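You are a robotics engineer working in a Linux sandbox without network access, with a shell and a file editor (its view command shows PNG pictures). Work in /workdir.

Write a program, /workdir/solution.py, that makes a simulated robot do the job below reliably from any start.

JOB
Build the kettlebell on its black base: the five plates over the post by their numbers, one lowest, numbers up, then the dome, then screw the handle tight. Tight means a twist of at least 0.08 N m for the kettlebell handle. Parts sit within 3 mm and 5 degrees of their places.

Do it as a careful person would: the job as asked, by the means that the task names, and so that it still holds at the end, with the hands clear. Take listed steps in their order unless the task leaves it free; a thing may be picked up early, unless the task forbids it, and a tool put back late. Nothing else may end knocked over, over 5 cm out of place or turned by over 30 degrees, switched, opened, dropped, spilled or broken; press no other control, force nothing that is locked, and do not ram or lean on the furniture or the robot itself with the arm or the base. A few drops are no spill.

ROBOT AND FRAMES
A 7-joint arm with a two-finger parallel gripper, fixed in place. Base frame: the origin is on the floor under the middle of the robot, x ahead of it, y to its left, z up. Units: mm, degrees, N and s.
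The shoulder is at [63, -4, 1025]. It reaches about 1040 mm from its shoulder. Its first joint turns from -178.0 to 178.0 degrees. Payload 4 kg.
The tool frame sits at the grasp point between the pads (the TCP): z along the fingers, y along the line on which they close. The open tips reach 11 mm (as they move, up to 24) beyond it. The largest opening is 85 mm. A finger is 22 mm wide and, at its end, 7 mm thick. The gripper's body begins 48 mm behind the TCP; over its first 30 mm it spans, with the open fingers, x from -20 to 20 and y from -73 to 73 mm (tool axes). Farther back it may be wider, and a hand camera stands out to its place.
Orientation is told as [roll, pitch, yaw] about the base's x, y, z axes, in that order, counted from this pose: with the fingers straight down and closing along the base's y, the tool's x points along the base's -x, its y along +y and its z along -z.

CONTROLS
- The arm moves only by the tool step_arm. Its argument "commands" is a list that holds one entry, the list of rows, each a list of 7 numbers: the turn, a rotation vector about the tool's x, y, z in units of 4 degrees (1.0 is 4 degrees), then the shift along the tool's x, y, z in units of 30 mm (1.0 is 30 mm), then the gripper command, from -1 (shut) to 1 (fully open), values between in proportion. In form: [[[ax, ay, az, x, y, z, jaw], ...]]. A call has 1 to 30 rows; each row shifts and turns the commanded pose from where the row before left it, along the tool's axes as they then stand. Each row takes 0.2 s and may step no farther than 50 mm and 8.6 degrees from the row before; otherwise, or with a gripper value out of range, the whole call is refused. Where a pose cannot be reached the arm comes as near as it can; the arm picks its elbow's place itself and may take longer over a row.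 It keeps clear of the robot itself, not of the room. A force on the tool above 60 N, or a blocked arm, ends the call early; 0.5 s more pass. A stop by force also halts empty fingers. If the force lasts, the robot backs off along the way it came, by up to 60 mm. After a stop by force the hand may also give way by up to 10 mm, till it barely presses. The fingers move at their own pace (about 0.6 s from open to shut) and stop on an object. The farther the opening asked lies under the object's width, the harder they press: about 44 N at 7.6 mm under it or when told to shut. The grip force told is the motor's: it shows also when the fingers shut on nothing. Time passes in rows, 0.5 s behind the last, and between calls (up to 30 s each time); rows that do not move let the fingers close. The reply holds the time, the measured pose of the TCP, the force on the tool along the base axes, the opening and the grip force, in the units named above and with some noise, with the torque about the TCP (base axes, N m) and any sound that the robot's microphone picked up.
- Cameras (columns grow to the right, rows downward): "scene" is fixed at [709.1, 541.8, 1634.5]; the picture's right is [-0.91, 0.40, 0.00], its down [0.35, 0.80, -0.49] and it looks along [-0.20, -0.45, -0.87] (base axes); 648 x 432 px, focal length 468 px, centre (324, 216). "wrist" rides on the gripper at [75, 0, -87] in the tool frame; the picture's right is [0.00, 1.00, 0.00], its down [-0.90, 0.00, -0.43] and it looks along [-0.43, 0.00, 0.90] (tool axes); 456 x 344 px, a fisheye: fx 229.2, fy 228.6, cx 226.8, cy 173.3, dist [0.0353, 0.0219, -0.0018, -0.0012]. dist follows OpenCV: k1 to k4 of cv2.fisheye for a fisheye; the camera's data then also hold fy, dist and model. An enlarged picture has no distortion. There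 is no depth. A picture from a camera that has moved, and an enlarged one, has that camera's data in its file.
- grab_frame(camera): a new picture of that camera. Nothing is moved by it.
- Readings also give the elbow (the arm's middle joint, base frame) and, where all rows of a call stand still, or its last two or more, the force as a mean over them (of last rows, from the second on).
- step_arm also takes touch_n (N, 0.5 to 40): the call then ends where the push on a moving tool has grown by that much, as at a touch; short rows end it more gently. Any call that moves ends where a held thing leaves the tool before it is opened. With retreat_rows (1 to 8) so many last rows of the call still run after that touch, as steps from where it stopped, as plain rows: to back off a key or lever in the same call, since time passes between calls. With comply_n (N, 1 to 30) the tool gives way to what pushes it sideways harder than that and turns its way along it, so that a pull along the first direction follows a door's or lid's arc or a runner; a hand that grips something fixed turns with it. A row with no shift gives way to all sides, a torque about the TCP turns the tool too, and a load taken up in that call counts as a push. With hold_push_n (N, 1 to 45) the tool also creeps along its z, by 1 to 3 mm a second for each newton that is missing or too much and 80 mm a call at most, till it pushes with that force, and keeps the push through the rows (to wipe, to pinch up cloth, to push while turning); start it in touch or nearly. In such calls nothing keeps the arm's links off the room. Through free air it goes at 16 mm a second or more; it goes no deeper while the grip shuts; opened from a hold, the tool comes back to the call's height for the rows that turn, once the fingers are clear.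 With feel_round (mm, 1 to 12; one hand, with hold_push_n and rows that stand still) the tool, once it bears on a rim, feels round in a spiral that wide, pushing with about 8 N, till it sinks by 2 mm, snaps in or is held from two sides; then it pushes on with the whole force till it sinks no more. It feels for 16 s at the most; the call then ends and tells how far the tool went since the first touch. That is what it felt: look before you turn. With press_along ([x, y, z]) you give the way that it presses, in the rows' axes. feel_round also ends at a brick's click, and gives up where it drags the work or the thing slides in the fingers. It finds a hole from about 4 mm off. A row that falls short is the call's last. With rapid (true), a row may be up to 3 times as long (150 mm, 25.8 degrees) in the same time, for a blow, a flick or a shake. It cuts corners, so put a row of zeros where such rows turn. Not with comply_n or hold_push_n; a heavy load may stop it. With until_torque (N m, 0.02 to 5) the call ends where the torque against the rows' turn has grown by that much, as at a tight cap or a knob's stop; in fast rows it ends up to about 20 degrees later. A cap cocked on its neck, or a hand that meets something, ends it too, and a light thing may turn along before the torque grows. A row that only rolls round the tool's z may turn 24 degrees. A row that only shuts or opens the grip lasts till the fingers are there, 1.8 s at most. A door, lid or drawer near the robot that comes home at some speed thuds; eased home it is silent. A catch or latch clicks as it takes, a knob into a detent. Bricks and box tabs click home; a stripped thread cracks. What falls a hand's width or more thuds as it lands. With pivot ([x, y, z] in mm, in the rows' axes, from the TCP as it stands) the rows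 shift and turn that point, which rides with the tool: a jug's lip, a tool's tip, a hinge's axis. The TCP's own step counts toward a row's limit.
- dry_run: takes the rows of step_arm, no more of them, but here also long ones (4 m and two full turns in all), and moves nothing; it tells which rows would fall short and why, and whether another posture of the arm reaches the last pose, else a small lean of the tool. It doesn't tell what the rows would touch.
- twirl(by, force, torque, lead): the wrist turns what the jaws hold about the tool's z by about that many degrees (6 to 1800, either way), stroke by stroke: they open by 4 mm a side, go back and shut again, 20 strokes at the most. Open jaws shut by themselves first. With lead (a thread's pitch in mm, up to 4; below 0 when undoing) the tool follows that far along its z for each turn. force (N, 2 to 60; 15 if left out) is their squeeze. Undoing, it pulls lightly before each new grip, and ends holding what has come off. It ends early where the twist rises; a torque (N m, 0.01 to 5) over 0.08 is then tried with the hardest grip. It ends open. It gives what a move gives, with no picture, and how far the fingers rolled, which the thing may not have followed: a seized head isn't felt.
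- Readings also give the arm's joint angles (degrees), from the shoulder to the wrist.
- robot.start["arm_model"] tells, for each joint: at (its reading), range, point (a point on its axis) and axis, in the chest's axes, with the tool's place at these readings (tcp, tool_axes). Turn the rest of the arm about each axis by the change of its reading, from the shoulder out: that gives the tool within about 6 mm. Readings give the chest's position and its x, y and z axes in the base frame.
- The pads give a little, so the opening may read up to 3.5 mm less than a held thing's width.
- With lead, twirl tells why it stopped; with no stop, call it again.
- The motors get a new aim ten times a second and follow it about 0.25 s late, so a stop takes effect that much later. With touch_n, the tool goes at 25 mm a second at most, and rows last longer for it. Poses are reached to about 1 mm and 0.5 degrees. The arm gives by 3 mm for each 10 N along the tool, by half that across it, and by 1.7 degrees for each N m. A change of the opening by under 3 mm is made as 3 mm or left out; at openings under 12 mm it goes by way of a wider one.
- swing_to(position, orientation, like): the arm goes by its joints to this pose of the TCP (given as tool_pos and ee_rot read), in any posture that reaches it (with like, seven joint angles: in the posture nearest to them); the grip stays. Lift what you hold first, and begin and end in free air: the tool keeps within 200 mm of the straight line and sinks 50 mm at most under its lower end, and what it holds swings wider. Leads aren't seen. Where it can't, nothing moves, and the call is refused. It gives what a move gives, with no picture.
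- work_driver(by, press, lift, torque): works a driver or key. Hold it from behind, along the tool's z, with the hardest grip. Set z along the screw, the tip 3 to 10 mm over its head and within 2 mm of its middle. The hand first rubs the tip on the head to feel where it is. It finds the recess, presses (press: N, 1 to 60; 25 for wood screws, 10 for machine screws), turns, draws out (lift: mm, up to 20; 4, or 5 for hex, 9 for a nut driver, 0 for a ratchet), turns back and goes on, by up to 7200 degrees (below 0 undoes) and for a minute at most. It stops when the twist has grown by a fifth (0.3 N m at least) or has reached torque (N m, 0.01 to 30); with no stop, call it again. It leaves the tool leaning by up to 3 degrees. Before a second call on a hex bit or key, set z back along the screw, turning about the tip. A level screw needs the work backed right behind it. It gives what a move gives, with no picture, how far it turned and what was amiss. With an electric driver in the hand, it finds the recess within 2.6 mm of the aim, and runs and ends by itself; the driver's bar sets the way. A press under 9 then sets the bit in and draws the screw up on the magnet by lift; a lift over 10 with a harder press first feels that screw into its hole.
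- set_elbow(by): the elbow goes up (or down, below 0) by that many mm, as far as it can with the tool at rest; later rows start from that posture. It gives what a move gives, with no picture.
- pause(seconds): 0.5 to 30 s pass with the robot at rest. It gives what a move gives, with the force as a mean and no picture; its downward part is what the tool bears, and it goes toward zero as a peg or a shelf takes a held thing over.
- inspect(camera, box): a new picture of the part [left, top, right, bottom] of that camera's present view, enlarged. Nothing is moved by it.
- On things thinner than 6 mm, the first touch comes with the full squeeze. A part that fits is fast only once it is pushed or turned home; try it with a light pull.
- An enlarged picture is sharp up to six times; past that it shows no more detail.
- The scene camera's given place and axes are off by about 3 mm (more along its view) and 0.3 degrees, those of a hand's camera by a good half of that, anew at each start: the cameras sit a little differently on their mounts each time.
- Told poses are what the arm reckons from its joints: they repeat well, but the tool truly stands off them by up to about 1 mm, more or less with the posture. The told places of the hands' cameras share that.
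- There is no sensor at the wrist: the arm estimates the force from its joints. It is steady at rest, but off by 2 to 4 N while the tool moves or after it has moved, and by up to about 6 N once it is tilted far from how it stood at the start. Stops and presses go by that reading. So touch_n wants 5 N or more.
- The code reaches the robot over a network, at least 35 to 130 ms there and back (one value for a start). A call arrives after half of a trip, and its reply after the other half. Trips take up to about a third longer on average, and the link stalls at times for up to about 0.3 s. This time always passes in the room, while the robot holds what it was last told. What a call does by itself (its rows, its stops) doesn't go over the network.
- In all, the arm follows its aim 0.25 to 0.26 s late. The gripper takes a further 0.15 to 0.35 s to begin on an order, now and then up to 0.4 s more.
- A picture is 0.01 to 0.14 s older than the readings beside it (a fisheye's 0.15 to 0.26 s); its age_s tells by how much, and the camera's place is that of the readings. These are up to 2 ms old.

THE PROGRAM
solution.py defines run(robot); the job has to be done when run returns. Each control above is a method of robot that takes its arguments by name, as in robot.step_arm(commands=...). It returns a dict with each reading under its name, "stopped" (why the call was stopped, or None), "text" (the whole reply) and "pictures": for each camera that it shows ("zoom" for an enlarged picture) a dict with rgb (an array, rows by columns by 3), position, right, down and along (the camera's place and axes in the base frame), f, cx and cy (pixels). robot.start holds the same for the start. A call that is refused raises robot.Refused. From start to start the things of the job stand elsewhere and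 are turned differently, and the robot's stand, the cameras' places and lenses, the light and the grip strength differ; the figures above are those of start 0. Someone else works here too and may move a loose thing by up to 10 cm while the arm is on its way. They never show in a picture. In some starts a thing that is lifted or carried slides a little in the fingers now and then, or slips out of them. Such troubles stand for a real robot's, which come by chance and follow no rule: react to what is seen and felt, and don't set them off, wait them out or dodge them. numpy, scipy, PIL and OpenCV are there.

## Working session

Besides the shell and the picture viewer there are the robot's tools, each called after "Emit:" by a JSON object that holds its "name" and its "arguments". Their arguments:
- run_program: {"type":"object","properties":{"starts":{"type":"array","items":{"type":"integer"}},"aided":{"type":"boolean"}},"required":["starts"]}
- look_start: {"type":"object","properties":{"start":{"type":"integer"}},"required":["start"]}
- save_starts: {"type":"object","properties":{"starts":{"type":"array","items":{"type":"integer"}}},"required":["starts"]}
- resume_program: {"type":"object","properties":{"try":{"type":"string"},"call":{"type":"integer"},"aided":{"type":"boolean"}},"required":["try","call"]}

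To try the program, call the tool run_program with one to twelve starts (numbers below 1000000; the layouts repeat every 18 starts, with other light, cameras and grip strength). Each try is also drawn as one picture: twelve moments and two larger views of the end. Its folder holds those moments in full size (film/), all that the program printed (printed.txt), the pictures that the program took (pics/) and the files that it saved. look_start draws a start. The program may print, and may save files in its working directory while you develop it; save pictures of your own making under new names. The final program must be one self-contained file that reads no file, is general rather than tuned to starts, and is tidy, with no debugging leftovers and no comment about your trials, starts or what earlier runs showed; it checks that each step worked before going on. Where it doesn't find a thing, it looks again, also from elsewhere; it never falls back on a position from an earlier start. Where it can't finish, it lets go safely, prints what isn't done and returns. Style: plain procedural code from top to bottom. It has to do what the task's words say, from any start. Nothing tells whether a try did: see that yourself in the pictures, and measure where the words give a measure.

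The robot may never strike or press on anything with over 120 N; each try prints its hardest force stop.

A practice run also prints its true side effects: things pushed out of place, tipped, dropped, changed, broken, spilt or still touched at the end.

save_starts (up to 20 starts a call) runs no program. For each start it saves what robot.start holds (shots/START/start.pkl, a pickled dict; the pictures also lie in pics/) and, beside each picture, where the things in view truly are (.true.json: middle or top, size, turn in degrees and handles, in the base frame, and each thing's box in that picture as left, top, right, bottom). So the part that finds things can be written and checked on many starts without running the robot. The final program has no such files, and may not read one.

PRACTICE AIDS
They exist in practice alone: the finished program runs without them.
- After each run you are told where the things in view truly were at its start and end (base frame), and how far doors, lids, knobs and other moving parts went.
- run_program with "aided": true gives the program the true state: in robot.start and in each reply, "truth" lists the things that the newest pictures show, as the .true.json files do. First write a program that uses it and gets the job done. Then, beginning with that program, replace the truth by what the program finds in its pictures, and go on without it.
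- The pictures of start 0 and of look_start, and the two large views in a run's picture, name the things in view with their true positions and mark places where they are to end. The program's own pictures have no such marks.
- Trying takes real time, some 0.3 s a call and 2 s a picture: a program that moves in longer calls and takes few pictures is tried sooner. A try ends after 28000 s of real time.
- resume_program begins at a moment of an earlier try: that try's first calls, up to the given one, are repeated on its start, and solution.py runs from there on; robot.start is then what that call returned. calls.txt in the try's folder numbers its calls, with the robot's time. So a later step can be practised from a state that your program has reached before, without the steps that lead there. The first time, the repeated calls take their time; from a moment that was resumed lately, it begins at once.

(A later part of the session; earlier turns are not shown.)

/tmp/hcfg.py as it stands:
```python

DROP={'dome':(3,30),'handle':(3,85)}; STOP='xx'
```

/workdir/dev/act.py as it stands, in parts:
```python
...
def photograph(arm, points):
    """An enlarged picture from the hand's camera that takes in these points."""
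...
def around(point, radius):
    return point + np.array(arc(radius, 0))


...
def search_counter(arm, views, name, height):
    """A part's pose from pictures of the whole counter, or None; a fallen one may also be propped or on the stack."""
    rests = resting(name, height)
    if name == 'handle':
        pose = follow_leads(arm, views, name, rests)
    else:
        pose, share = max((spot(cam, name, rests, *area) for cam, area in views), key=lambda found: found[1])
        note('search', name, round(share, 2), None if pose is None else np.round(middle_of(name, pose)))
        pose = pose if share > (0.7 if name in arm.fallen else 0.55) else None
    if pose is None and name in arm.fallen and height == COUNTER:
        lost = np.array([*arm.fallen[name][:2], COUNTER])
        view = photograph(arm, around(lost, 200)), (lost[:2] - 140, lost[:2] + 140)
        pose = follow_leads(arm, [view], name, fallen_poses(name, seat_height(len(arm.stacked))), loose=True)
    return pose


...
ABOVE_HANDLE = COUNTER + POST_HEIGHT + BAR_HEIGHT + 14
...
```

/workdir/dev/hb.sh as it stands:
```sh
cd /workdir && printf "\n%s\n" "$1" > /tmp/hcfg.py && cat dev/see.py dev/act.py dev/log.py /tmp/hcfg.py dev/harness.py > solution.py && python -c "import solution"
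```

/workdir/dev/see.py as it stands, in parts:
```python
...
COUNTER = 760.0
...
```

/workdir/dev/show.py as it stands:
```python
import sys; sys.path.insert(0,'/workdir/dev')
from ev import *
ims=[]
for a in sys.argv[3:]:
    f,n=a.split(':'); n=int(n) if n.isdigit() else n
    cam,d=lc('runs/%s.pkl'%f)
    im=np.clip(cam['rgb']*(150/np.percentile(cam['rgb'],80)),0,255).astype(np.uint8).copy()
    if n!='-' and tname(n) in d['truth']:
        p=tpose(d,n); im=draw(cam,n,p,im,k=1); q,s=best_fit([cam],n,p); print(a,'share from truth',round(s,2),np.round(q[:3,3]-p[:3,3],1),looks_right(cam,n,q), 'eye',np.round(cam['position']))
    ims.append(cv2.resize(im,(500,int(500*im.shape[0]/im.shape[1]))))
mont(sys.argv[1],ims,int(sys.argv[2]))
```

```bash
cd /workdir && cat dev/log.py dev/harness.py; cat dev/stats.py dev/slips.py; cat /tmp/t7.py; ls runs | tail -20; df -h /workdir
```

```text
import pickle as _pk
_L = SimpleNamespace(n=0, arm=None, T={})
def note(*a):
    with open('notes.txt', 'a') as o: print('%5.1f #%d' % (_L.arm.reading['clock'], _L.n), *a, file=o)
_print = print
def print(*a, **k):
    if 'file' not in k: note('PRINT', *a)
    _print(*a, **k)
_set_up, _photo, _send = set_up, photograph, send
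class _Spy:
    def __init__(s, r): s.r = r; s.start = r.start; s.Refused = r.Refused
    def __getattr__(s, k):
        def f(**kw):
            r = getattr(s.r, k)(**kw)
            if r.get('truth'): _L.T = {t['name']: t for t in r['truth']}
            if 'tool_pos' in r:
                h = _L.arm and _L.arm.held
                tn = h and ({1: 'red', 2: 'orange', 3: 'yellow', 4: 'green', 5: 'blue'}[h.name] + ' weight plate' if h.name in PLATE_RADIUS else 'kettlebell ' + h.name)
                tt = h and {t['name']: t for t in r.get('truth') or []}.get(tn)
                slid = tt and ('SLID', np.round(np.array(tt['centre']) - place(tool_pose(r) @ pose_of(GRIP_POINT) @ h.inside, Z * {'dome': 13, 'handle': 53}.get(h.name, 5)), 1).tolist(), tt['tilt'])
                with open('moves.txt', 'a') as o:
                    print(r['clock'], k, len(kw.get('commands', [[]])[0]), {a: b for a, b in kw.items() if a != 'commands'}, r['tool_pos'], r['ee_rot'], 'F', r['force'], 'T', r['torque'], 'w', r['width'], r['finger_force'], r['joint angles'], r['stopped'], slid or '',
                          [l for l in r['text'].split('\n') if l.split(':')[0] not in ('clock', 'tool_pos', 'ee_rot', 'force', 'torque', 'width', 'finger_force', 'joint angles', 'elbow', 'chest position', 'chest axes', 'mean force', "joints allow a turn about the tool's z of") and not l.startswith('stopped')], file=o)
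            return r
        return f
def set_up(robot):
    _L.arm = _set_up(_Spy(robot)); return _L.arm
def photograph(arm, points):
    import sys
    cam = _photo(arm, points); _L.n += 1
    _pk.dump(dict(cam={k: v for k, v in cam.items() if k != 'log'}, truth=_L.T, known={k: v.copy() for k, v in arm.known.items()}, held=arm.held and dict(vars(arm.held)), grip=GRIP_POINT, stacked=list(arm.stacked), who=sys._getframe(1).f_code.co_name, clock=arm.reading['clock']), open('c%03d.pkl' % _L.n, 'wb'))
    return cam


# DEV: let go of each part once near the post
_move = move
_H = SimpleNamespace(done=set(), rng=None, want=DROP)
def move(arm, goal, step=40.0, **options):
    h = arm.held
    if h and h.name in _H.want and h.name not in _H.done and h.use in ('stack', 'screw') and 'base' in arm.known:
        here, post = hand_pose(arm), post_top(arm)
        if np.linalg.norm((goal[:3, 3] - post)[:2]) < 20 and np.linalg.norm((here[:3, 3] - post)[:2]) > 60:
            if _H.rng is None: _H.rng = np.random.default_rng(int(arm.lens['rgb'].sum()) % 100003)
            _H.done.add(h.name)
            w = _H.want[h.name]
            back = unit((here[:3, 3] - goal[:3, 3]) * [1, 1, 0])
            if w == 'window':
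                d, back = 30, (goal @ h.inside)[:3, 0] * _H.rng.choice([-1, 1])
            else:
                d = _H.rng.uniform(*w)
            _move(arm, within_reach(arm, shifted(goal, d * back)), step)
            lost = middle_of(h.name, held_pose(arm))
            set_opening(arm, h.opening + 6)
            _move(arm, within_reach(arm, shifted(hand_pose(arm), 40 * Z)), 20)
            r = arm.robot.pause(seconds=1)
            r = arm.robot.grab_frame(camera='scene')
            tn = {1: 'red', 2: 'orange', 3: 'yellow', 4: 'green', 5: 'blue'}[h.name] + ' weight plate' if h.name in PLATE_RADIUS else 'kettlebell ' + h.name
            t = {t['name']: t for t in r.get('truth') or []}.get(tn)
            note('DROP', h.name, 'd', round(d), t and (np.round(np.array(t['centre']) - [*post[:2], COUNTER]).tolist(), 'tilt', t['tilt'], 'yaw', t['yaw']))
            arm.fallen[h.name] = lost
            raise Mishap('dropped')
    return _move(arm, goal, step, **options)
_attempt = attempt
def attempt(arm, task, step, *a):
    if task.startswith(STOP): return False
    ok = _attempt(arm, task, step, *a)
    if not ok: note('FAILED', task)
    return ok
TRIES = 7
import sys,glob,re,numpy as np,collections
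S=collections.defaultdict(list)
for pat in sys.argv[1:]:
  for r in sorted(glob.glob('/workdir/runs/'+pat)):
    prev=''
    for l in open(r+'/notes.txt'):
        w=l.split(); k=w[2]; tag=r.split('/')[-1][:3]+'/'+r.split('start')[-1]+w[1]
        kind=lambda n:'plate' if n.isdigit() else n
        if k=='look': S['look %s %s'%(kind(w[3]),'beside' if prev=='held' else w[4])].append((float(w[5]),tag))
        elif k in('search','held','free','close'): S[k+' '+kind(w[3])].append((float(w[4]),tag))
        elif k=='tip': S['tip '+('held' if prev=='held' else 'free')].append((float(w[3]),tag))
        elif k=='touch': S['touch '+kind(w[3])].append((-abs(float(w[4])),tag))
        elif k=='down': S['down'].append((-abs(float(w[3])),tag))
        elif k=='set': S['set down'].append((-abs(float(w[5])),tag))
        elif k=='over': S['over handle'].append((float(w[4]),tag)); S['over dome'].append((float(re.search(r'\] ([\d.]+) \[',l).group(1)),tag))
        elif k=='on' and w[3]=='the': S['on the post'].append((float(w[5]),tag))
        elif k=='felt': S['felt'].append((0,tag))
        prev=k
for k,v in sorted(S.items()):
    v.sort(); print('%-22s n=%3d med %.2f  low:'%(k,len(v),np.median([a for a,_ in v])),' '.join('%.2f(%s)'%a for a in v[:3]))
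import sys,glob,re
for pat in sys.argv[1:]:
  for r in sorted(glob.glob('/workdir/runs/'+pat)):
    try: N=open(r+'/notes.txt').read().split('\n'); M=open(r+'/moves.txt').read().split('\n')
    except: continue
    built=any('is built' in l for l in N)
    g=None
    for l in N:
        if re.search(r'#\d+ grip ',l): g=l
        if 'slipped out' in l:
            t=float(l.split()[0]); i=[k for k,m in enumerate(M) if m and abs(float(m.split()[0])-t)<0.06][0]; m=M[i]
            pos=re.search(r'\} (\[[^\]]*\])',m).group(1); w=re.search(r' w ([\d.]+ [\d.]+)',m).group(1)
            sl=re.search(r"\('SLID'.*",m); pv=re.search(r"\('SLID', (\[[^\]]*\])",M[i-1]); row=re.search(r'stopped in row (\d+)',m)
            print(r.split('/')[-1],'B' if built else '-',g.split()[3],'dt %.1f'%(t-float(g.split()[0])),pos,'w',w,'row',row and row.group(1),'/',m.split()[2],sl and sl.group(0)[8:],'prev',pv and pv.group(1))
import sys; sys.path.insert(0,'/workdir/dev')
from ev import *
import time,glob
name='handle'
fs=[f for f in sorted(glob.glob('runs/019_start89/c0[4-7]*.pkl')) if pickle.load(open(f,'rb'))['who']=='search_counter'][:3]
ims=[]
for f in fs:
    cam,d=lc(f); t=d['truth'].get(tname(name)); 
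    c=d['known']['base'][:2,3]; t0=time.time()
    L=likely_poses(cam,name,fallen_poses(name,858),c-140,c+140)
    print(f,t and (t['centre'],t['tilt'],t['yaw']),round(time.time()-t0,1))
    for sc,p in L[:5]:
        q,s=fit([cam],name,p,rise=8,lean=8); print('  ',round(sc,2),middle_of(name,p).round(),round(tilt_of(p)),'->',round(s,2),middle_of(name,q).round(),round(tilt_of(q)))
    ims.append(cv2.resize(draw(cam,name,L[0][1],k=1),(480,480)))
mont('/tmp/o.png',ims,3)
018_start76
018_start77
018_start78
018_start80
019_start75
019_start79
019_start81
019_start82
019_start83
019_start89
020_start79
021_start60
022_start37
022_start56
022_start62
022_start69
022_start72
022_start75
022_start78
022_start79
Filesystem      Size  Used Avail Use% Mounted on
/dev/vda        252G  5.1G   77G   7% /
```

```bash
cd /workdir && cp dev/act.py dev/act_v4.py && cp dev/see.py dev/see_v4.py && python - <<'E'
s=open('dev/act.py').read()
s=s.replace("""        view = photograph(arm, around(lost, 200)), (lost[:2] - 140, lost[:2] + 140)
""","""        space = np.r_[around(lost, 200), around(lost + (ABOVE_HANDLE - COUNTER) * Z * (name == 'handle'), 90)]
        view = photograph(arm, space), (lost[:2] - 140, lost[:2] + 140)
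""")
open('dev/act.py','w').write(s)
E
sh dev/hb.sh "DROP={'dome':(3,30),'handle':(3,40)}; STOP='xx'"
```

```text
(no output)
```

Emit:
{"name": "run_program", "arguments": {"starts": [81,82,83,89], "aided": true}}

```text
start 81: the program ran to its end; ended at 772 s after 456 calls; force stops 0; side effects: none; picture: runs/023_start81/film.png
truly, at the start (base frame, mm): kettlebell base middle [624.0, 80.0, 816.0], turned -79.0 degrees; red weight plate middle [553.0, -65.0, 765.0], turned -26.0 degrees; orange weight plate middle [528.0, 308.0, 765.0], turned 18.0 degrees; yellow weight plate middle [481.0, -251.0, 765.0], turned -173.0 degrees; green weight plate middle [692.0, 226.0, 765.0], turned -174.0 degrees; blue weight plate middle [490.0, 85.0, 765.0], turned -84.0 degrees; kettlebell dome middle [746.0, -119.0, 773.0], turned -4.0 degrees; kettlebell handle middle [641.0, -252.0, 776.0], turned -49.0 degrees
truly, at the end (base frame, mm): kettlebell base middle [624.0, 81.0, 816.0], turned -80.0 degrees; red weight plate middle [624.0, 81.0, 787.0], turned -83.0 degrees; orange weight plate middle [624.0, 81.0, 797.0], turned -82.0 degrees; yellow weight plate middle [624.0, 81.0, 807.0], turned -83.0 degrees; green weight plate middle [624.0, 80.0, 817.0], turned 97.0 degrees; blue weight plate middle [624.0, 81.0, 827.0], turned -83.0 degrees; kettlebell dome middle [624.0, 81.0, 845.0], turned 28.0 degrees; kettlebell handle middle [624.0, 81.0, 911.0], turned -178.0 degrees
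truly, parts that move: top left drawer unit drawer slides from 0 (shut) to 455 (open) mm: 0 at the start, 0 to 0 on the way, 0 at the end; second left drawer unit drawer slides from 0 (shut) to 455 (open) mm: 0 at the start, 0 to 0 on the way, 0 at the end; dial turns from 0 (shut) to 355 (open) degrees: 0 at the start, 0 to 0 on the way, 0 at the end; third left drawer unit drawer slides from 0 (shut) to 455 (open) mm: 0 at the start, 0 to 0 on the way, 0 at the end; left counter cupboard door turns from 0 (shut) to 108 (open) degrees: 0 at the start, 0 to 0 on the way, 0 at the end
put on the dome: dropped
start the handle on its thread: the part slipped out of the fingers
start the handle on its thread: dropped
start the handle on its thread: the part slipped out of the fingers
The kettlebell is built.

start 82: the program ran to its end; ended at 497 s after 339 calls; force stops 4, the hardest at 72 N; side effects: none; picture: runs/023_start82/film.png
truly, at the start (base frame, mm): kettlebell base middle [681.0, 183.0, 816.0], turned -153.0 degrees; red weight plate middle [511.0, 75.0, 765.0], turned -96.0 degrees; orange weight plate middle [528.0, 395.0, 765.0], turned 36.0 degrees; yellow weight plate middle [505.0, -154.0, 765.0], turned 139.0 degrees; green weight plate middle [694.0, 343.0, 765.0], turned -83.0 degrees; blue weight plate middle [484.0, 224.0, 765.0], turned -91.0 degrees; kettlebell dome middle [650.0, 27.0, 773.0], turned 157.0 degrees; kettlebell handle middle [742.0, -112.0, 813.0], turned 0.0 degrees
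truly, at the end (base frame, mm): kettlebell base middle [680.0, 183.0, 816.0], turned -153.0 degrees; red weight plate middle [680.0, 183.0, 787.0], turned -74.0 degrees; orange weight plate middle [681.0, 184.0, 797.0], turned 106.0 degrees; yellow weight plate middle [681.0, 184.0, 807.0], turned 106.0 degrees; green weight plate middle [680.0, 183.0, 817.0], turned -73.0 degrees; blue weight plate middle [680.0, 184.0, 827.0], turned -74.0 degrees; kettlebell dome middle [680.0, 184.0, 845.0], turned -109.0 degrees; kettlebell handle middle [742.0, -112.0, 813.0], turned 0.0 degrees; sponge middle [790.0, -210.0, 776.0]; tea towel middle [871.0, 213.0, 763.0], its own corners [[757.0, 46.0, 761.0], [761.0, 47.0, 763.0], [760.0, 54.0, 764.0], [760.0, 59.0, 766.0]], 26% lying open; tea tin middle [902.0, 72.0, 1216.0], turned -80.0 degrees; lid middle [902.0, 72.0, 1267.0], turned -80.0 degrees; spray bottle middle [1080.0, -220.0, 895.0], turned -70.0 degrees; used paper cup middle [850.0, -400.0, 799.0], turned -120.0 degrees
truly, parts that move: top left drawer unit drawer slides from 0 (shut) to 455 (open) mm: 0 at the start, 0 to 0 on the way, 0 at the end; second left drawer unit drawer slides from 0 (shut) to 455 (open) mm: 0 at the start, 0 to 0 on the way, 0 at the end; third left drawer unit drawer slides from 0 (shut) to 455 (open) mm: 0 at the start, 0 to 0 on the way, 0 at the end; left counter cupboard door turns from 0 (shut) to 108 (open) degrees: 0 at the start, 0 to 0 on the way, 0 at the end; spray bottle trigger turns from 0 (shut) to 20 (open) degrees: -0 at the start, -0 to -0 on the way, -0 at the end
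stack plate 2: 2 is not under the fingers
put on the dome: dropped
put on the dome: cannot find [5]
start the handle on its thread: handle is no longer where it was
start the handle on its thread: stopped in row 15: the force on the tool passed its limit at 60 N (the readings are from after the stop); the commanded pose is now the measured one
start the handle on its thread: stopped in row 12: the force on the tool passed its limit at 60 N (the readings are from after the stop); the commanded pose is now the measured one
start the handle on its thread: handle is no longer where it was
start the handle on its thread: stopped in row 15: the force on the tool passed its limit at 72 N (the readings are from after the stop); the commanded pose is now the measured one
start the handle on its thread: stopped in row 3: the force on the tool passed its limit at 60 N (the readings are from after the stop); the commanded pose is now the measured one
start the handle on its thread: handle is no longer where it was
Not done: start the handle on its thread, screw the handle tight, move the hand clear

start 83: the program ran to its end; ended at 727 s after 409 calls; force stops 0; side effects: none; picture: runs/023_start83/film.png
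truly, at the start (base frame, mm): kettlebell base middle [616.0, 135.0, 816.0], turned -101.0 degrees; red weight plate middle [449.0, 54.0, 765.0], turned 32.0 degrees; orange weight plate middle [441.0, 325.0, 765.0], turned -97.0 degrees; yellow weight plate middle [465.0, -151.0, 765.0], turned -139.0 degrees; green weight plate middle [645.0, 322.0, 765.0], turned 5.0 degrees; blue weight plate middle [434.0, 196.0, 765.0], turned -92.0 degrees; kettlebell dome middle [635.0, -4.0, 773.0], turned -88.0 degrees; kettlebell handle middle [647.0, -133.0, 776.0], turned 2.0 degrees; sponge middle [740.0, -260.0, 776.0]; top left drawer unit drawer middle [589.0, 150.0, 648.0], slid to 0.0 (shut 0.0, open 455.0); tea towel middle [821.0, 163.0, 763.0], its own corners [[707.0, -4.0, 761.0], [711.0, -3.0, 763.0], [710.0, 4.0, 764.0], [710.0, 9.0, 766.0]], 26% lying open; used paper cup middle [670.0, -430.0, 799.0], turned -70.0 degrees
truly, at the end (base frame, mm): kettlebell base middle [616.0, 135.0, 816.0], turned -102.0 degrees; red weight plate middle [616.0, 135.0, 787.0], turned 104.0 degrees; orange weight plate middle [617.0, 134.0, 797.0], turned -77.0 degrees; yellow weight plate middle [615.0, 134.0, 807.0], turned -77.0 degrees; green weight plate middle [617.0, 135.0, 817.0], turned -77.0 degrees; blue weight plate middle [616.0, 135.0, 827.0], turned -78.0 degrees; kettlebell dome middle [616.0, 135.0, 845.0], turned -23.0 degrees; kettlebell handle middle [616.0, 135.0, 911.0], turned -168.0 degrees
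truly, parts that move: top left drawer unit drawer slides from 0 (shut) to 455 (open) mm: 0 at the start, 0 to 0 on the way, 0 at the end; second left drawer unit drawer slides from 0 (shut) to 455 (open) mm: 0 at the start, 0 to 0 on the way, 0 at the end; third left drawer unit drawer slides from 0 (shut) to 455 (open) mm: 0 at the start, 0 to 0 on the way, 0 at the end; spray bottle trigger turns from 0 (shut) to 20 (open) degrees: -0 at the start, -0 to -0 on the way, -0 at the end
put on the dome: dropped
start the handle on its thread: dropped
The kettlebell is built.

start 89: the program ran to its end; ended at 969 s after 421 calls; force stops 0; side effects: none; picture: runs/023_start89/film.png
truly, at the start (base frame, mm): kettlebell base middle [714.0, 180.0, 816.0], turned -84.0 degrees; red weight plate middle [544.0, 78.0, 765.0], turned -123.0 degrees; orange weight plate middle [565.0, 409.0, 765.0], turned 72.0 degrees; yellow weight plate middle [529.0, -140.0, 765.0], turned -93.0 degrees; green weight plate middle [729.0, 348.0, 765.0], turned -99.0 degrees; blue weight plate middle [552.0, 252.0, 765.0], turned -77.0 degrees; kettlebell dome middle [718.0, 46.0, 773.0], turned -113.0 degrees; kettlebell handle middle [689.0, -129.0, 776.0], turned 117.0 degrees
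truly, at the end (base frame, mm): kettlebell base middle [713.0, 180.0, 816.0], turned -85.0 degrees; red weight plate middle [714.0, 180.0, 787.0], turned -75.0 degrees; orange weight plate middle [714.0, 180.0, 797.0], turned 104.0 degrees; yellow weight plate middle [713.0, 180.0, 807.0], turned -75.0 degrees; green weight plate middle [713.0, 180.0, 817.0], turned -76.0 degrees; blue weight plate middle [713.0, 180.0, 827.0], turned -76.0 degrees; kettlebell dome middle [713.0, 180.0, 845.0], turned -116.0 degrees; kettlebell handle middle [713.0, 180.0, 911.0], turned -31.0 degrees
truly, parts that move: top left drawer unit drawer slides from 0 (shut) to 455 (open) mm: 0 at the start, 0 to 0 on the way, 0 at the end; second left drawer unit drawer slides from 0 (shut) to 455 (open) mm: 0 at the start, 0 to 0 on the way, 0 at the end; third left drawer unit drawer slides from 0 (shut) to 455 (open) mm: 0 at the start, 0 to 0 on the way, 0 at the end; left counter cupboard door turns from 0 (shut) to 108 (open) degrees: 0 at the start, 0 to 0 on the way, 0 at the end
put on the dome: dropped
start the handle on its thread: dropped
The kettlebell is built.
```

```bash
cd /workdir && awk '$1>300' runs/023_start82/notes.txt | cut -c1-220; grep -n "stopped in\|passed its" runs/023_start82/moves.txt | tail -8 | cut -c1-330
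```

```text
303.7 #61 held dome 0.97 [3.3 1.7 3.3] [-3.   8.8  0.4]
303.7 #62 look 5 25 0.0 None
303.7 #63 look 5 120 0.0 None
310.4 #64 held dome 0.95 [ 0.2 -0.4 -0.4] [ 0.4  0.2 -0.3]
310.4 #64 tip 0.65
310.4 #64 aim [669.4 181.1 873. ] [11.5  2.7 14.1] 0.4
314.5 #65 held dome 0.95 [-0.5  0.3  0.3] [-2.4  0.1  5.1]
314.5 #65 tip 0.56
314.5 #65 aim [665.4 179.8 873. ] [ 3.5  1.  13.9] 0.2
318.6 #66 held dome 0.95 [ 0.4  0.2 -0.4] [-1.3  0.1  3.3]
318.6 #66 tip 0.75
318.6 #66 aim [663.6 181.3 873. ] [ 2.4 -1.3 14.7] 0.2
321.8 #67 held dome 0.94 [-0.2  0.1  0.2] [ 2.5 -0.2 -5.1]
321.8 #67 tip 0.5
325.3 #68 held dome 0.94 [ 0.2 -0.6 -0.2] [ 1.2 -0.  -2.8]
325.3 #68 tip 0.52
329.4 #70 search 5 0.43 [682. 184. 827.]
334.0 #72 search 5 0.34 [680. 184. 827.]
339.7 #74 search 5 0.31 [681. 182. 827.]
345.2 #76 search 5 0.53 [682. 186. 827.]
350.3 #78 search 5 0.53 [680. 182. 826.]
350.3 #78 PRINT put on the dome: cannot find [5]
366.0 #78 set down dome 0.3
374.7 #79 look dome 25 0.96 (array([ 523.4, -124.6,  764. ]), 1)
374.7 #79 choice dome 28 stack 0 18.7
376.5 #80 free dome 0.95 [ 524.1 -124.2  764.8] 1.4
376.5 #80 close dome 0.96 [ 523.9 -124.1  764.9]
384.2 #80 touch dome 0.0
386.1 #80 grip dome 41.9 40.5 [0.4 0.  2. ]
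390.0 #81 held dome 0.99 [-0.2  0.8  0. ] [ 0.3 -0.7 -0.7]
390.0 #82 look 5 25 0.63 (array([681. , 183. , 826.4]), 0)
397.4 #83 held dome 0.97 [ 0.3 -0.3  0. ] [-2.  -0.3  2.3]
397.4 #83 tip 0.84
397.4 #83 aim [680.8 183.3 873. ] [ 0.3  0.2 14.1] 0.6
405.3 #83 down 0.1 [-0.4, 0.0, -4.9]
409.0 #84 look dome 25 0.81 (array([680.2, 183.2, 836.9]), 0)
409.0 #84 tip 0.95
409.0 #84 stack dome [680.2 183.2 831.9] 832.0 [681.2 182.9 873. ]
411.8 #85 look handle 25 0.53 (array([ 743. , -112.4,  809.9]), 0)
411.8 #86 look handle 120 0.39 (array([ 742.2, -111.9,  809.8]), 0)
411.8 #86 PRINT start the handle on its thread: handle is no longer where it was
420.3 #89 lead handle [ 740. -112.  810.] False 0.63 (array([ 740.1, -113. ,  809.9]), 0)
420.3 #90 lead handle [ 792. -204.  776.] False 0.26 (array([ 781.5, -166.9,  776.2]), 98)
420.3 #91 lead handle [ 844. -396.  776.] False 0.3 (array([ 831.6, -389.3,  810. ]), 0)
420.3 #92 lead handle [ 712. -376.  776.] False 0.3 (array([ 701.5, -363.7,  810. ]), 0)
430.0 #95 lead handle [ 740. -112.  810.] False 0.65 (array([ 739.7, -113.9,  809.9]), 0)
430.0 #96 lead handle [ 780. -104.  810.] False 0.68 (array([ 739.7, -113.9,  809.9]), 0)
430.0 #97 lead handle [392.  56. 810.] False 0.43 (array([390.9,  30.8, 810. ]), 0)
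430.0 #98 lead handle [ 788. -208.  776.] False 0.35 (array([ 772.4, -235.2,  810. ]), 0)
440.9 #98 PRINT start the handle on its thread: stopped in row 15: the force on the tool passed its limit at 60 N (the readings are from after the stop); the commanded pose is now the measured one
454.2 #98 PRINT start the handle on its thread: stopped in row 12: the force on the tool passed its limit at 60 N (the readings are from after the stop); the commanded pose is now the measured one
456.4 #99 look handle 25 0.53 (array([ 743.1, -112.4,  809.8]), 0)
456.4 #100 look handle 120 0.38 (array([739.5, -97.5, 810. ]), 0)
456.4 #100 PRINT start the handle on its thread: handle is no longer where it was
464.4 #103 lead handle [ 740. -112.  810.] False 0.62 (array([ 740. , -112.7,  809.9]), 0)
464.4 #104 lead handle [ 792. -204.  776.] False 0.24 (array([ 783. , -165.2,  776.3]), 98)
464.4 #105 lead handle [696. -96. 810.] False 0.54 (array([ 740.2, -111.9,  809.8]), 0)
464.4 #106 lead handle [772. 496. 810.] False 0.48 (array([784.5, 515.8, 810. ]), 0)
474.1 #109 lead handle [ 740. -112.  810.] False 0.71 (array([ 739.5, -113.7,  809.9]), 0)
474.1 #110 lead handle [392.  76. 810.] False 0.42 (array([392.1,  64.6, 810. ]), 0)
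474.1 #111 lead handle [ 788. -208.  776.] False 0.32 (array([ 808. , -169.1,  776.2]), 98)
474.1 #112 lead handle [668. 164. 776.] False 0.23 (array([671.6, 179. , 776.3]), 98)
484.6 #112 PRINT start the handle on its thread: stopped in row 15: the force on the tool passed its limit at 72 N (the readings are from after the stop); the commanded pose is now the measured one
487.7 #113 look handle 25 0.63 (array([ 742.4, -112.5,  809.6]), 0)
487.7 #113 choice handle 0 shift 10 79.1
489.9 #113 PRINT start the handle on its thread: stopped in row 3: the force on the tool passed its limit at 60 N (the readings are from after the stop); the commanded pose is now the measured one
492.7 #114 look handle 25 0.42 (array([ 740.4, -110.3,  809.9]), 0)
492.7 #115 look handle 120 0.39 (array([ 745.2, -113.6,  810. ]), 0)
492.7 #115 PRINT start the handle on its thread: handle is no longer where it was
496.7 #115 FAILED start the handle on its thread
496.7 #115 PRINT Not done: start the handle on its thread, screw the handle tight, move the hand clear
113:261.9 step_arm 12 {'touch_n': 6} [646.2, 26.3, 797.3] [0.2, 32.2, -177.1] F [-2.5, -0.4, 0.0] T [-0.07, -0.28, -0.24] w 48.8 0.3 [3.8, 41.6, 2.1, 111.4, 14.4, -5.3, -14.5] stopped in row 10: the force on the tool changed by as much as was asked; the commanded pose now lies on the row's line, as far along as the tool got  []
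169:366.0 step_arm 15 {'touch_n': 6} [520.7, -124.4, 801.5] [-2.6, 22.8, -178.0] F [-1.2, -0.4, -6.4] T [-0.02, -0.1, -0.08] w 40.0 24.6 [-32.1, 35.4, -12.7, 120.4, -41.3, 6.8, 65.8] stopped in row 9: the force on the tool changed by as much as was asked; the commanded pose now lies on the row's line, as far along as the tool go
181:383.2 step_arm 12 {'touch_n': 6} [519.4, -123.1, 797.2] [-0.1, 32.1, 164.9] F [-2.7, 0.5, -0.2] T [-0.22, -0.32, -0.03] w 48.8 0.3 [-29.5, 37.7, -19.2, 131.7, -27.4, -22.9, 30.8] stopped in row 10: the force on the tool changed by as much as was asked; the commanded pose now lies on the row's line, as far along as the tool g
195:405.3 step_arm 17 {'touch_n': 6} [675.8, 182.3, 871.3] [-0.2, 32.9, -163.8] F [-0.4, 0.0, -4.9] T [-0.2, -0.5, -0.1] w 41.9 27.5 [21.6, 37.6, 8.0, 98.9, -24.0, 11.8, 21.7] stopped in row 16: the force on the tool changed by as much as was asked; the commanded pose now lies on the row's line, as far along as the tool got ('SL
205:440.9 step_arm 15 {} [720.0, -13.0, 947.6] [0.1, 1.8, 179.9] F [-1.2, 0.1, 0.6] T [-0.06, -0.17, 0.1] w 31.7 0.1 [162.3, -59.3, 127.6, 42.0, 43.5, 89.9, -14.3] stopped in row 15: the force on the tool passed its limit at 60 N (the readings are from after the stop); the commanded pose is now the measured one  ['stops so far: 
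209:454.2 step_arm 12 {} [740.5, 2.3, 938.8] [1.0, 2.0, -179.3] F [-1.8, 0.1, -1.2] T [-0.01, -0.08, 0.03] w 31.7 0.0 [2.1, 57.5, 6.2, 33.0, -4.3, 87.6, 1.9] stopped in row 12: the force on the tool passed its limit at 60 N (the readings are from after the stop); the commanded pose is now the measured one  ['stops so far: 2, the
217:484.6 step_arm 15 {} [734.8, 1.0, 939.9] [1.3, 3.0, -179.3] F [-4.4, 5.7, 0.2] T [-0.69, -0.46, 0.02] w 31.7 0.1 [12.2, 57.4, 40.8, 39.3, -32.8, 87.6, 12.9] stopped in row 15: the force on the tool passed its limit at 72 N (the readings are from after the stop); the commanded pose is now the measured one  ['stops so far: 3, 
220:489.9 step_arm 5 {} [735.9, -15.2, 936.8] [6.4, 3.5, -175.3] F [-1.9, 1.2, -1.1] T [-0.12, -0.16, 0.14] w 31.7 0.0 [14.0, 56.8, 41.4, 41.9, -28.4, 84.0, 16.4] stopped in row 3: the force on the tool passed its limit at 60 N (the readings are from after the stop); the commanded pose is now the measured one  ['stops so far: 4,
```

View /workdir/runs/023_start82/film.png

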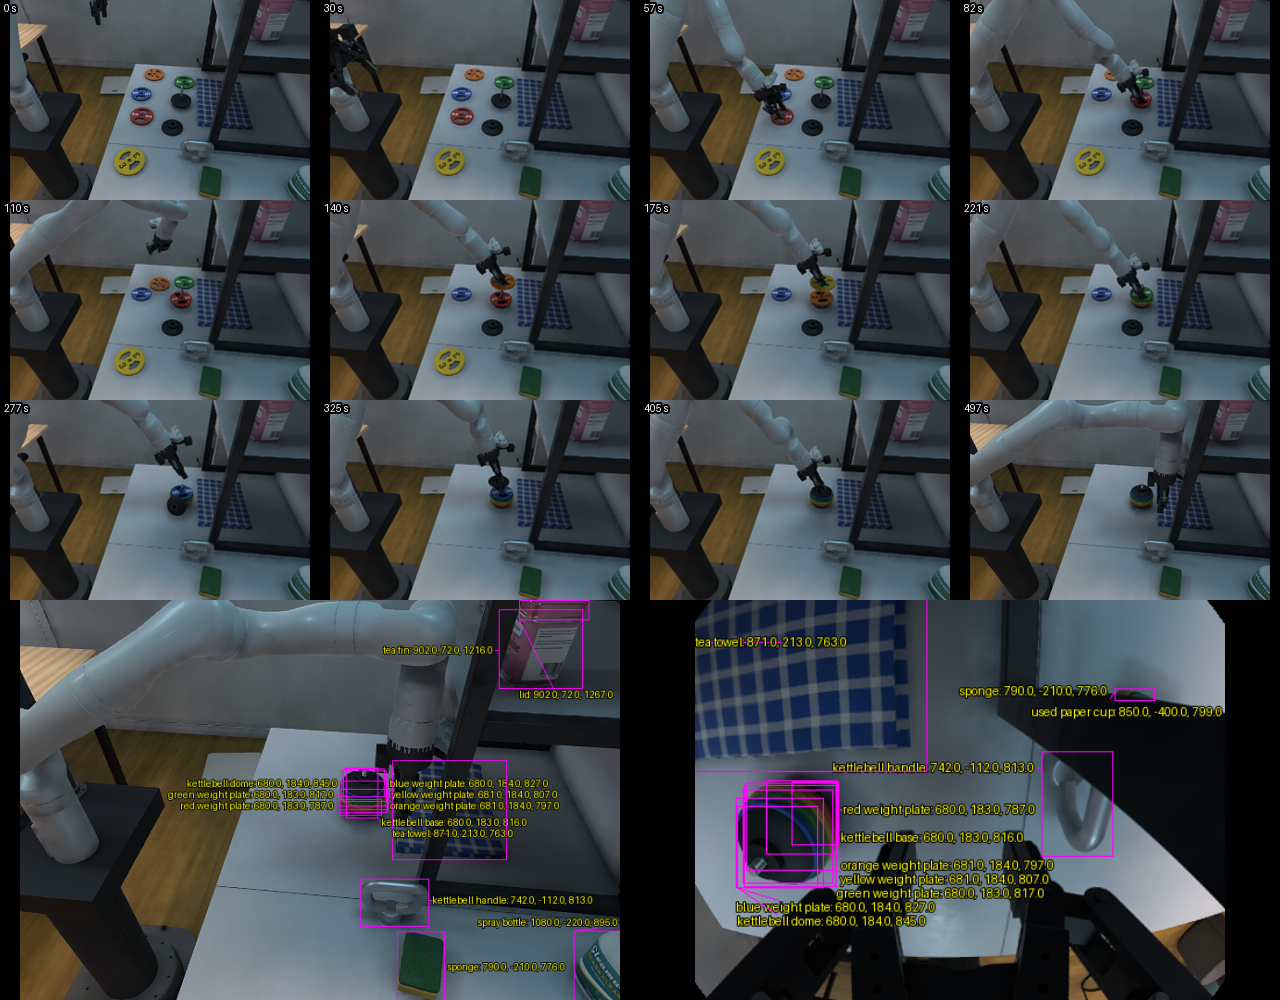

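```bash
cd /workdir && python dev/show.py /tmp/o.png 3 023_start82/c085:handle 023_start82/c089:handle 023_start82/c109:handle 023_start82/c113:handle 023_start82/c082:5 023_start82/c062:5; cat dev/ev.py | head -60; cat /tmp/g1.py; ls runs | grep -E "start(10|28|46|64|82)$"
```

```text
023_start82/c085:handle share from truth 0.54 [ 1.  -0.4 -0. ] True eye [ 816.    4. 1021.]
023_start82/c089:handle share from truth 0.63 [-2. -1. -0.] True eye [ 407.   44. 1243.]
023_start82/c109:handle share from truth 0.71 [-2.6 -1.7 -0. ] True eye [ 338. -170. 1242.]
023_start82/c113:handle share from truth 0.63 [ 0.5 -0.4 -0. ] True eye [ 804.    3. 1028.]
023_start82/c082:5 share from truth 0.63 [ 0.7 -1.7 -0. ] True eye [609.  36. 971.]
023_start82/c062:5 share from truth 0.6 [ 1.  -0.7 -0. ] True eye [ 676.  127. 1068.]
import sys,pickle,time; sys.path.insert(0,'/workdir/dev')
from see import *
R0=np.diag([-1.,1,-1])
STARTS=[18,19,20,22,23,26,27,28,29,31,32,35]
COL={1:'red',2:'orange',3:'yellow',4:'green',5:'blue'}
def tname(n): return COL[n]+' weight plate' if n in COL else 'kettlebell '+n
def load(f,reading=None):
    r=pickle.load(open(f,'rb')); cam=dict(list(r['pictures'].values())[0]); rd=reading or r['reading']
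    cam['tool']=pose_of(rd['tool_pos'],Rotation.from_euler('xyz',rd['ee_rot'],degrees=True).as_matrix()@R0); cam['width']=rd['width']
    cam['log']=cv2.GaussianBlur(np.log(cam['rgb'].astype(np.float32) + 12), (0, 0), 0.8)
    return cam,{t['name']:t for t in r.get('truth',[])}
UP=pose_of([0,0,COUNTER]); LY=pose_of([0,0,COUNTER+LYING_HUB_HEIGHT],turn(X,LYING_TILT))
def draw(cam,name,pose,im=None,k=2,col=(255,0,255)):
    if im is None: im=cv2.resize(cam['rgb'],None,fx=k,fy=k,interpolation=cv2.INTER_CUBIC); im=np.clip(im*(140/np.percentile(im,80)),0,255).astype(np.uint8)
    P,_,_=outline(name,pose,cam['position']); v=in_view(cam,P)
    for (u,w),s in zip((project(cam,P)+0.5)*k-0.5,v): cv2.circle(im,(int(round(u)),int(round(w))),1,col if s else (0,255,255),-1)
    return im
def mont(f,ims,cols):
    h=max(i.shape[0] for i in ims);w=max(i.shape[1] for i in ims)
    W=np.zeros((h*((len(ims)+cols-1)//cols),w*cols,3),np.uint8)
    for j,i in enumerate(ims): W[(j//cols)*h:(j//cols)*h+i.shape[0],(j%cols)*w:(j%cols)*w+i.shape[1]]=i
    cv2.imwrite(f,W[...,::-1])
def note(*a): pass
import see; see.note=note
def lc(f):
    d=pickle.load(open(f,'rb')); cam=d['cam']; cam['log']=cv2.GaussianBlur(np.log(cam['rgb'].astype(np.float32) + 12), (0, 0), 0.8); return cam,d
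def tpose(d,n):
    t=d['truth'][tname(n)]; c=np.array(t['centre'])
    if n=='handle':
        R=turn(Z,t['yaw'])@turn(X,t['tilt']); return pose_of(c-R@np.array([0,0,53.]),R)
    return pose_of(c-Z*{'base':56,'dome':13}.get(n,5),turn(Z,t['yaw']))
import sys,glob; sys.path.insert(0,'/workdir/dev'); sys.path.insert(0,'/workdir')
from ev import tpose,lc,tname
import pickle, json
import solution as S, numpy as np
from types import SimpleNamespace
for k in range(18):
    f=glob.glob('/workdir/shots/%d/pics/*scene*.true.json'%k)[0]; t=json.load(open(f)); t=t['things'] if isinstance(t,dict) and 'things' in t else t
    if k==0: print(type(t), str(t)[:300])
    d={'truth':{x['name']:x for x in t}}
    known={n:tpose(d,n) for n in (1,2,3,4,5,'base','dome','handle') if tname(n) in d['truth']}
    arm=SimpleNamespace(shoulder=np.array([60,0,1025.]),known=known,blocked=[],stacked=[],places=[known[n][:3,3].copy() for n in range(1,6) if n in known])
    out=[]
    for n in (1,2,3,4,5,'dome','handle'):
        if n not in known: out.append('?'); continue
        p=S.levelled(n,known[n]); g,i=S.choose_grip(arm,n,p,'shift' if n=='handle' else 'stack')
        out.append('%s:%s%d c%d g%d'%(n,g.use[:2],i,S.awkwardness(arm,g.pose,g.opening,n),S.clearance(arm,g.pose,g.opening,n)))
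        if n!='handle': arm.stacked.append(n); S.move_stack_to(arm,known['base'][:3,3])
    print(k,*out,np.round(S.free_place(arm,'handle')))
002_start10
011_start28
012_start46
013_start46
016_start64
019_start82
023_start82
```

View /tmp/o.png

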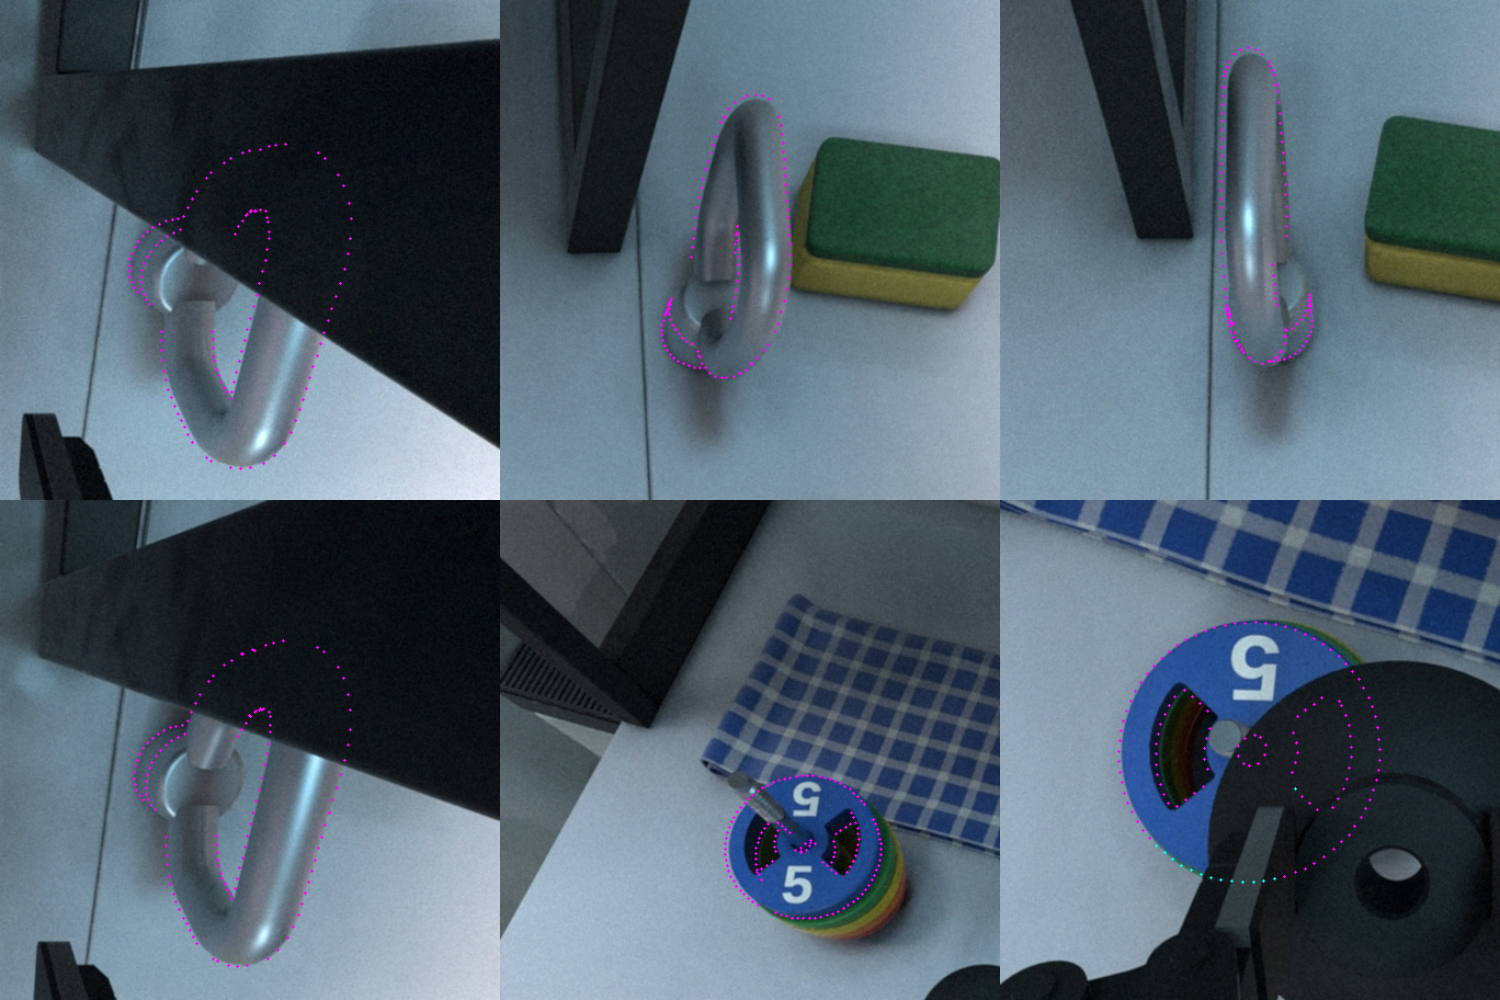

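```bash
cd /workdir && awk '$1>255 && $1<312' runs/023_start82/notes.txt | cut -c1-200; python dev/show.py /tmp/o.png 3 023_start82/c064:- 023_start82/c065:- 023_start82/c066:- 023_start82/c067:- 023_start82/c083:- 023_start82/c070:-; grep -n handle runs/016_start64/notes.txt | head -12; grep -c . runs/016_start64/notes.txt; grep "stops so far" runs/016_start64/moves.txt | tail -1 | cut -c1-300
```

```text
255.3 #51 look dome 25 0.96 (array([650.1,  25.7, 764.9]), 0)
255.3 #51 choice dome 28 stack 0 19.9
257.2 #52 free dome 0.96 [650.6  25.9 764.9] 1.5
257.2 #52 close dome 0.95 [650.3  25.9 765. ]
262.9 #52 touch dome -0.0
264.6 #52 grip dome 41.6 40.5 [-0.7 -0.2  2.5]
268.1 #53 held dome 0.99 [-0.8  0.5  0.1] [-2.8 -0.4  4.3]
268.1 #54 look 5 25 0.61 (array([681.1, 182.1, 826.5]), 0)
275.4 #54 DROP dome d 28 ([-25.0, -72.0, 46.0], 'tilt', 63, 'yaw', 165.0)
275.4 #54 PRINT put on the dome: dropped
282.2 #56 search dome 0.36 [ 819. -219.  765.]
282.2 #58 lead dome [660. 115. 802.] True 0.81 (array([660.8, 116.6, 798.7]), 62)
290.4 #59 look dome 25 0.73 (array([658.6, 117. , 802. ]), 64)
290.4 #59 choice dome 16 stack 83 21.1
293.5 #60 free dome 0.78 [659.5 116.7 802.1] 64.1
293.5 #60 close dome 0.78 [659.5 116.7 802.1]
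296.4 #60 touch dome -0.2
297.8 #60 grip dome 40.9 40.5 [-0.8 -1.5  1.4]
303.7 #61 held dome 0.97 [3.3 1.7 3.3] [-3.   8.8  0.4]
303.7 #62 look 5 25 0.0 None
303.7 #63 look 5 120 0.0 None
310.4 #64 held dome 0.95 [ 0.2 -0.4 -0.4] [ 0.4  0.2 -0.3]
310.4 #64 tip 0.65
310.4 #64 aim [669.4 181.1 873. ] [11.5  2.7 14.1] 0.4
93:238.9 #37 look handle 25 0.75 (array([ 740.1, -110.5,  809.9]), 0)
94:241.5 #38 free handle 0.82 [ 740.1 -111.   808.6] 0.2
95:241.5 #38 close handle 0.82 [ 740.1 -111.1  808.8]
96:247.0 #38 touch handle -0.4
97:248.4 #38 grip handle 20.3 [-0.3 -0.   0. ]
98:259.2 #38 set down handle -0.8
102:270.1 #40 look handle 25 0.88 (array([ 522.4, -151.7,  809.5]), 0)
103:272.2 #41 free handle 0.86 [ 522.5 -152.   809.9] 0.4
104:272.2 #41 close handle 0.86 [ 522.4 -152.1  810. ]
105:278.7 #41 touch handle -0.1
106:280.1 #41 grip handle 20.3 [-0.7  0.3  1.2]
123
```

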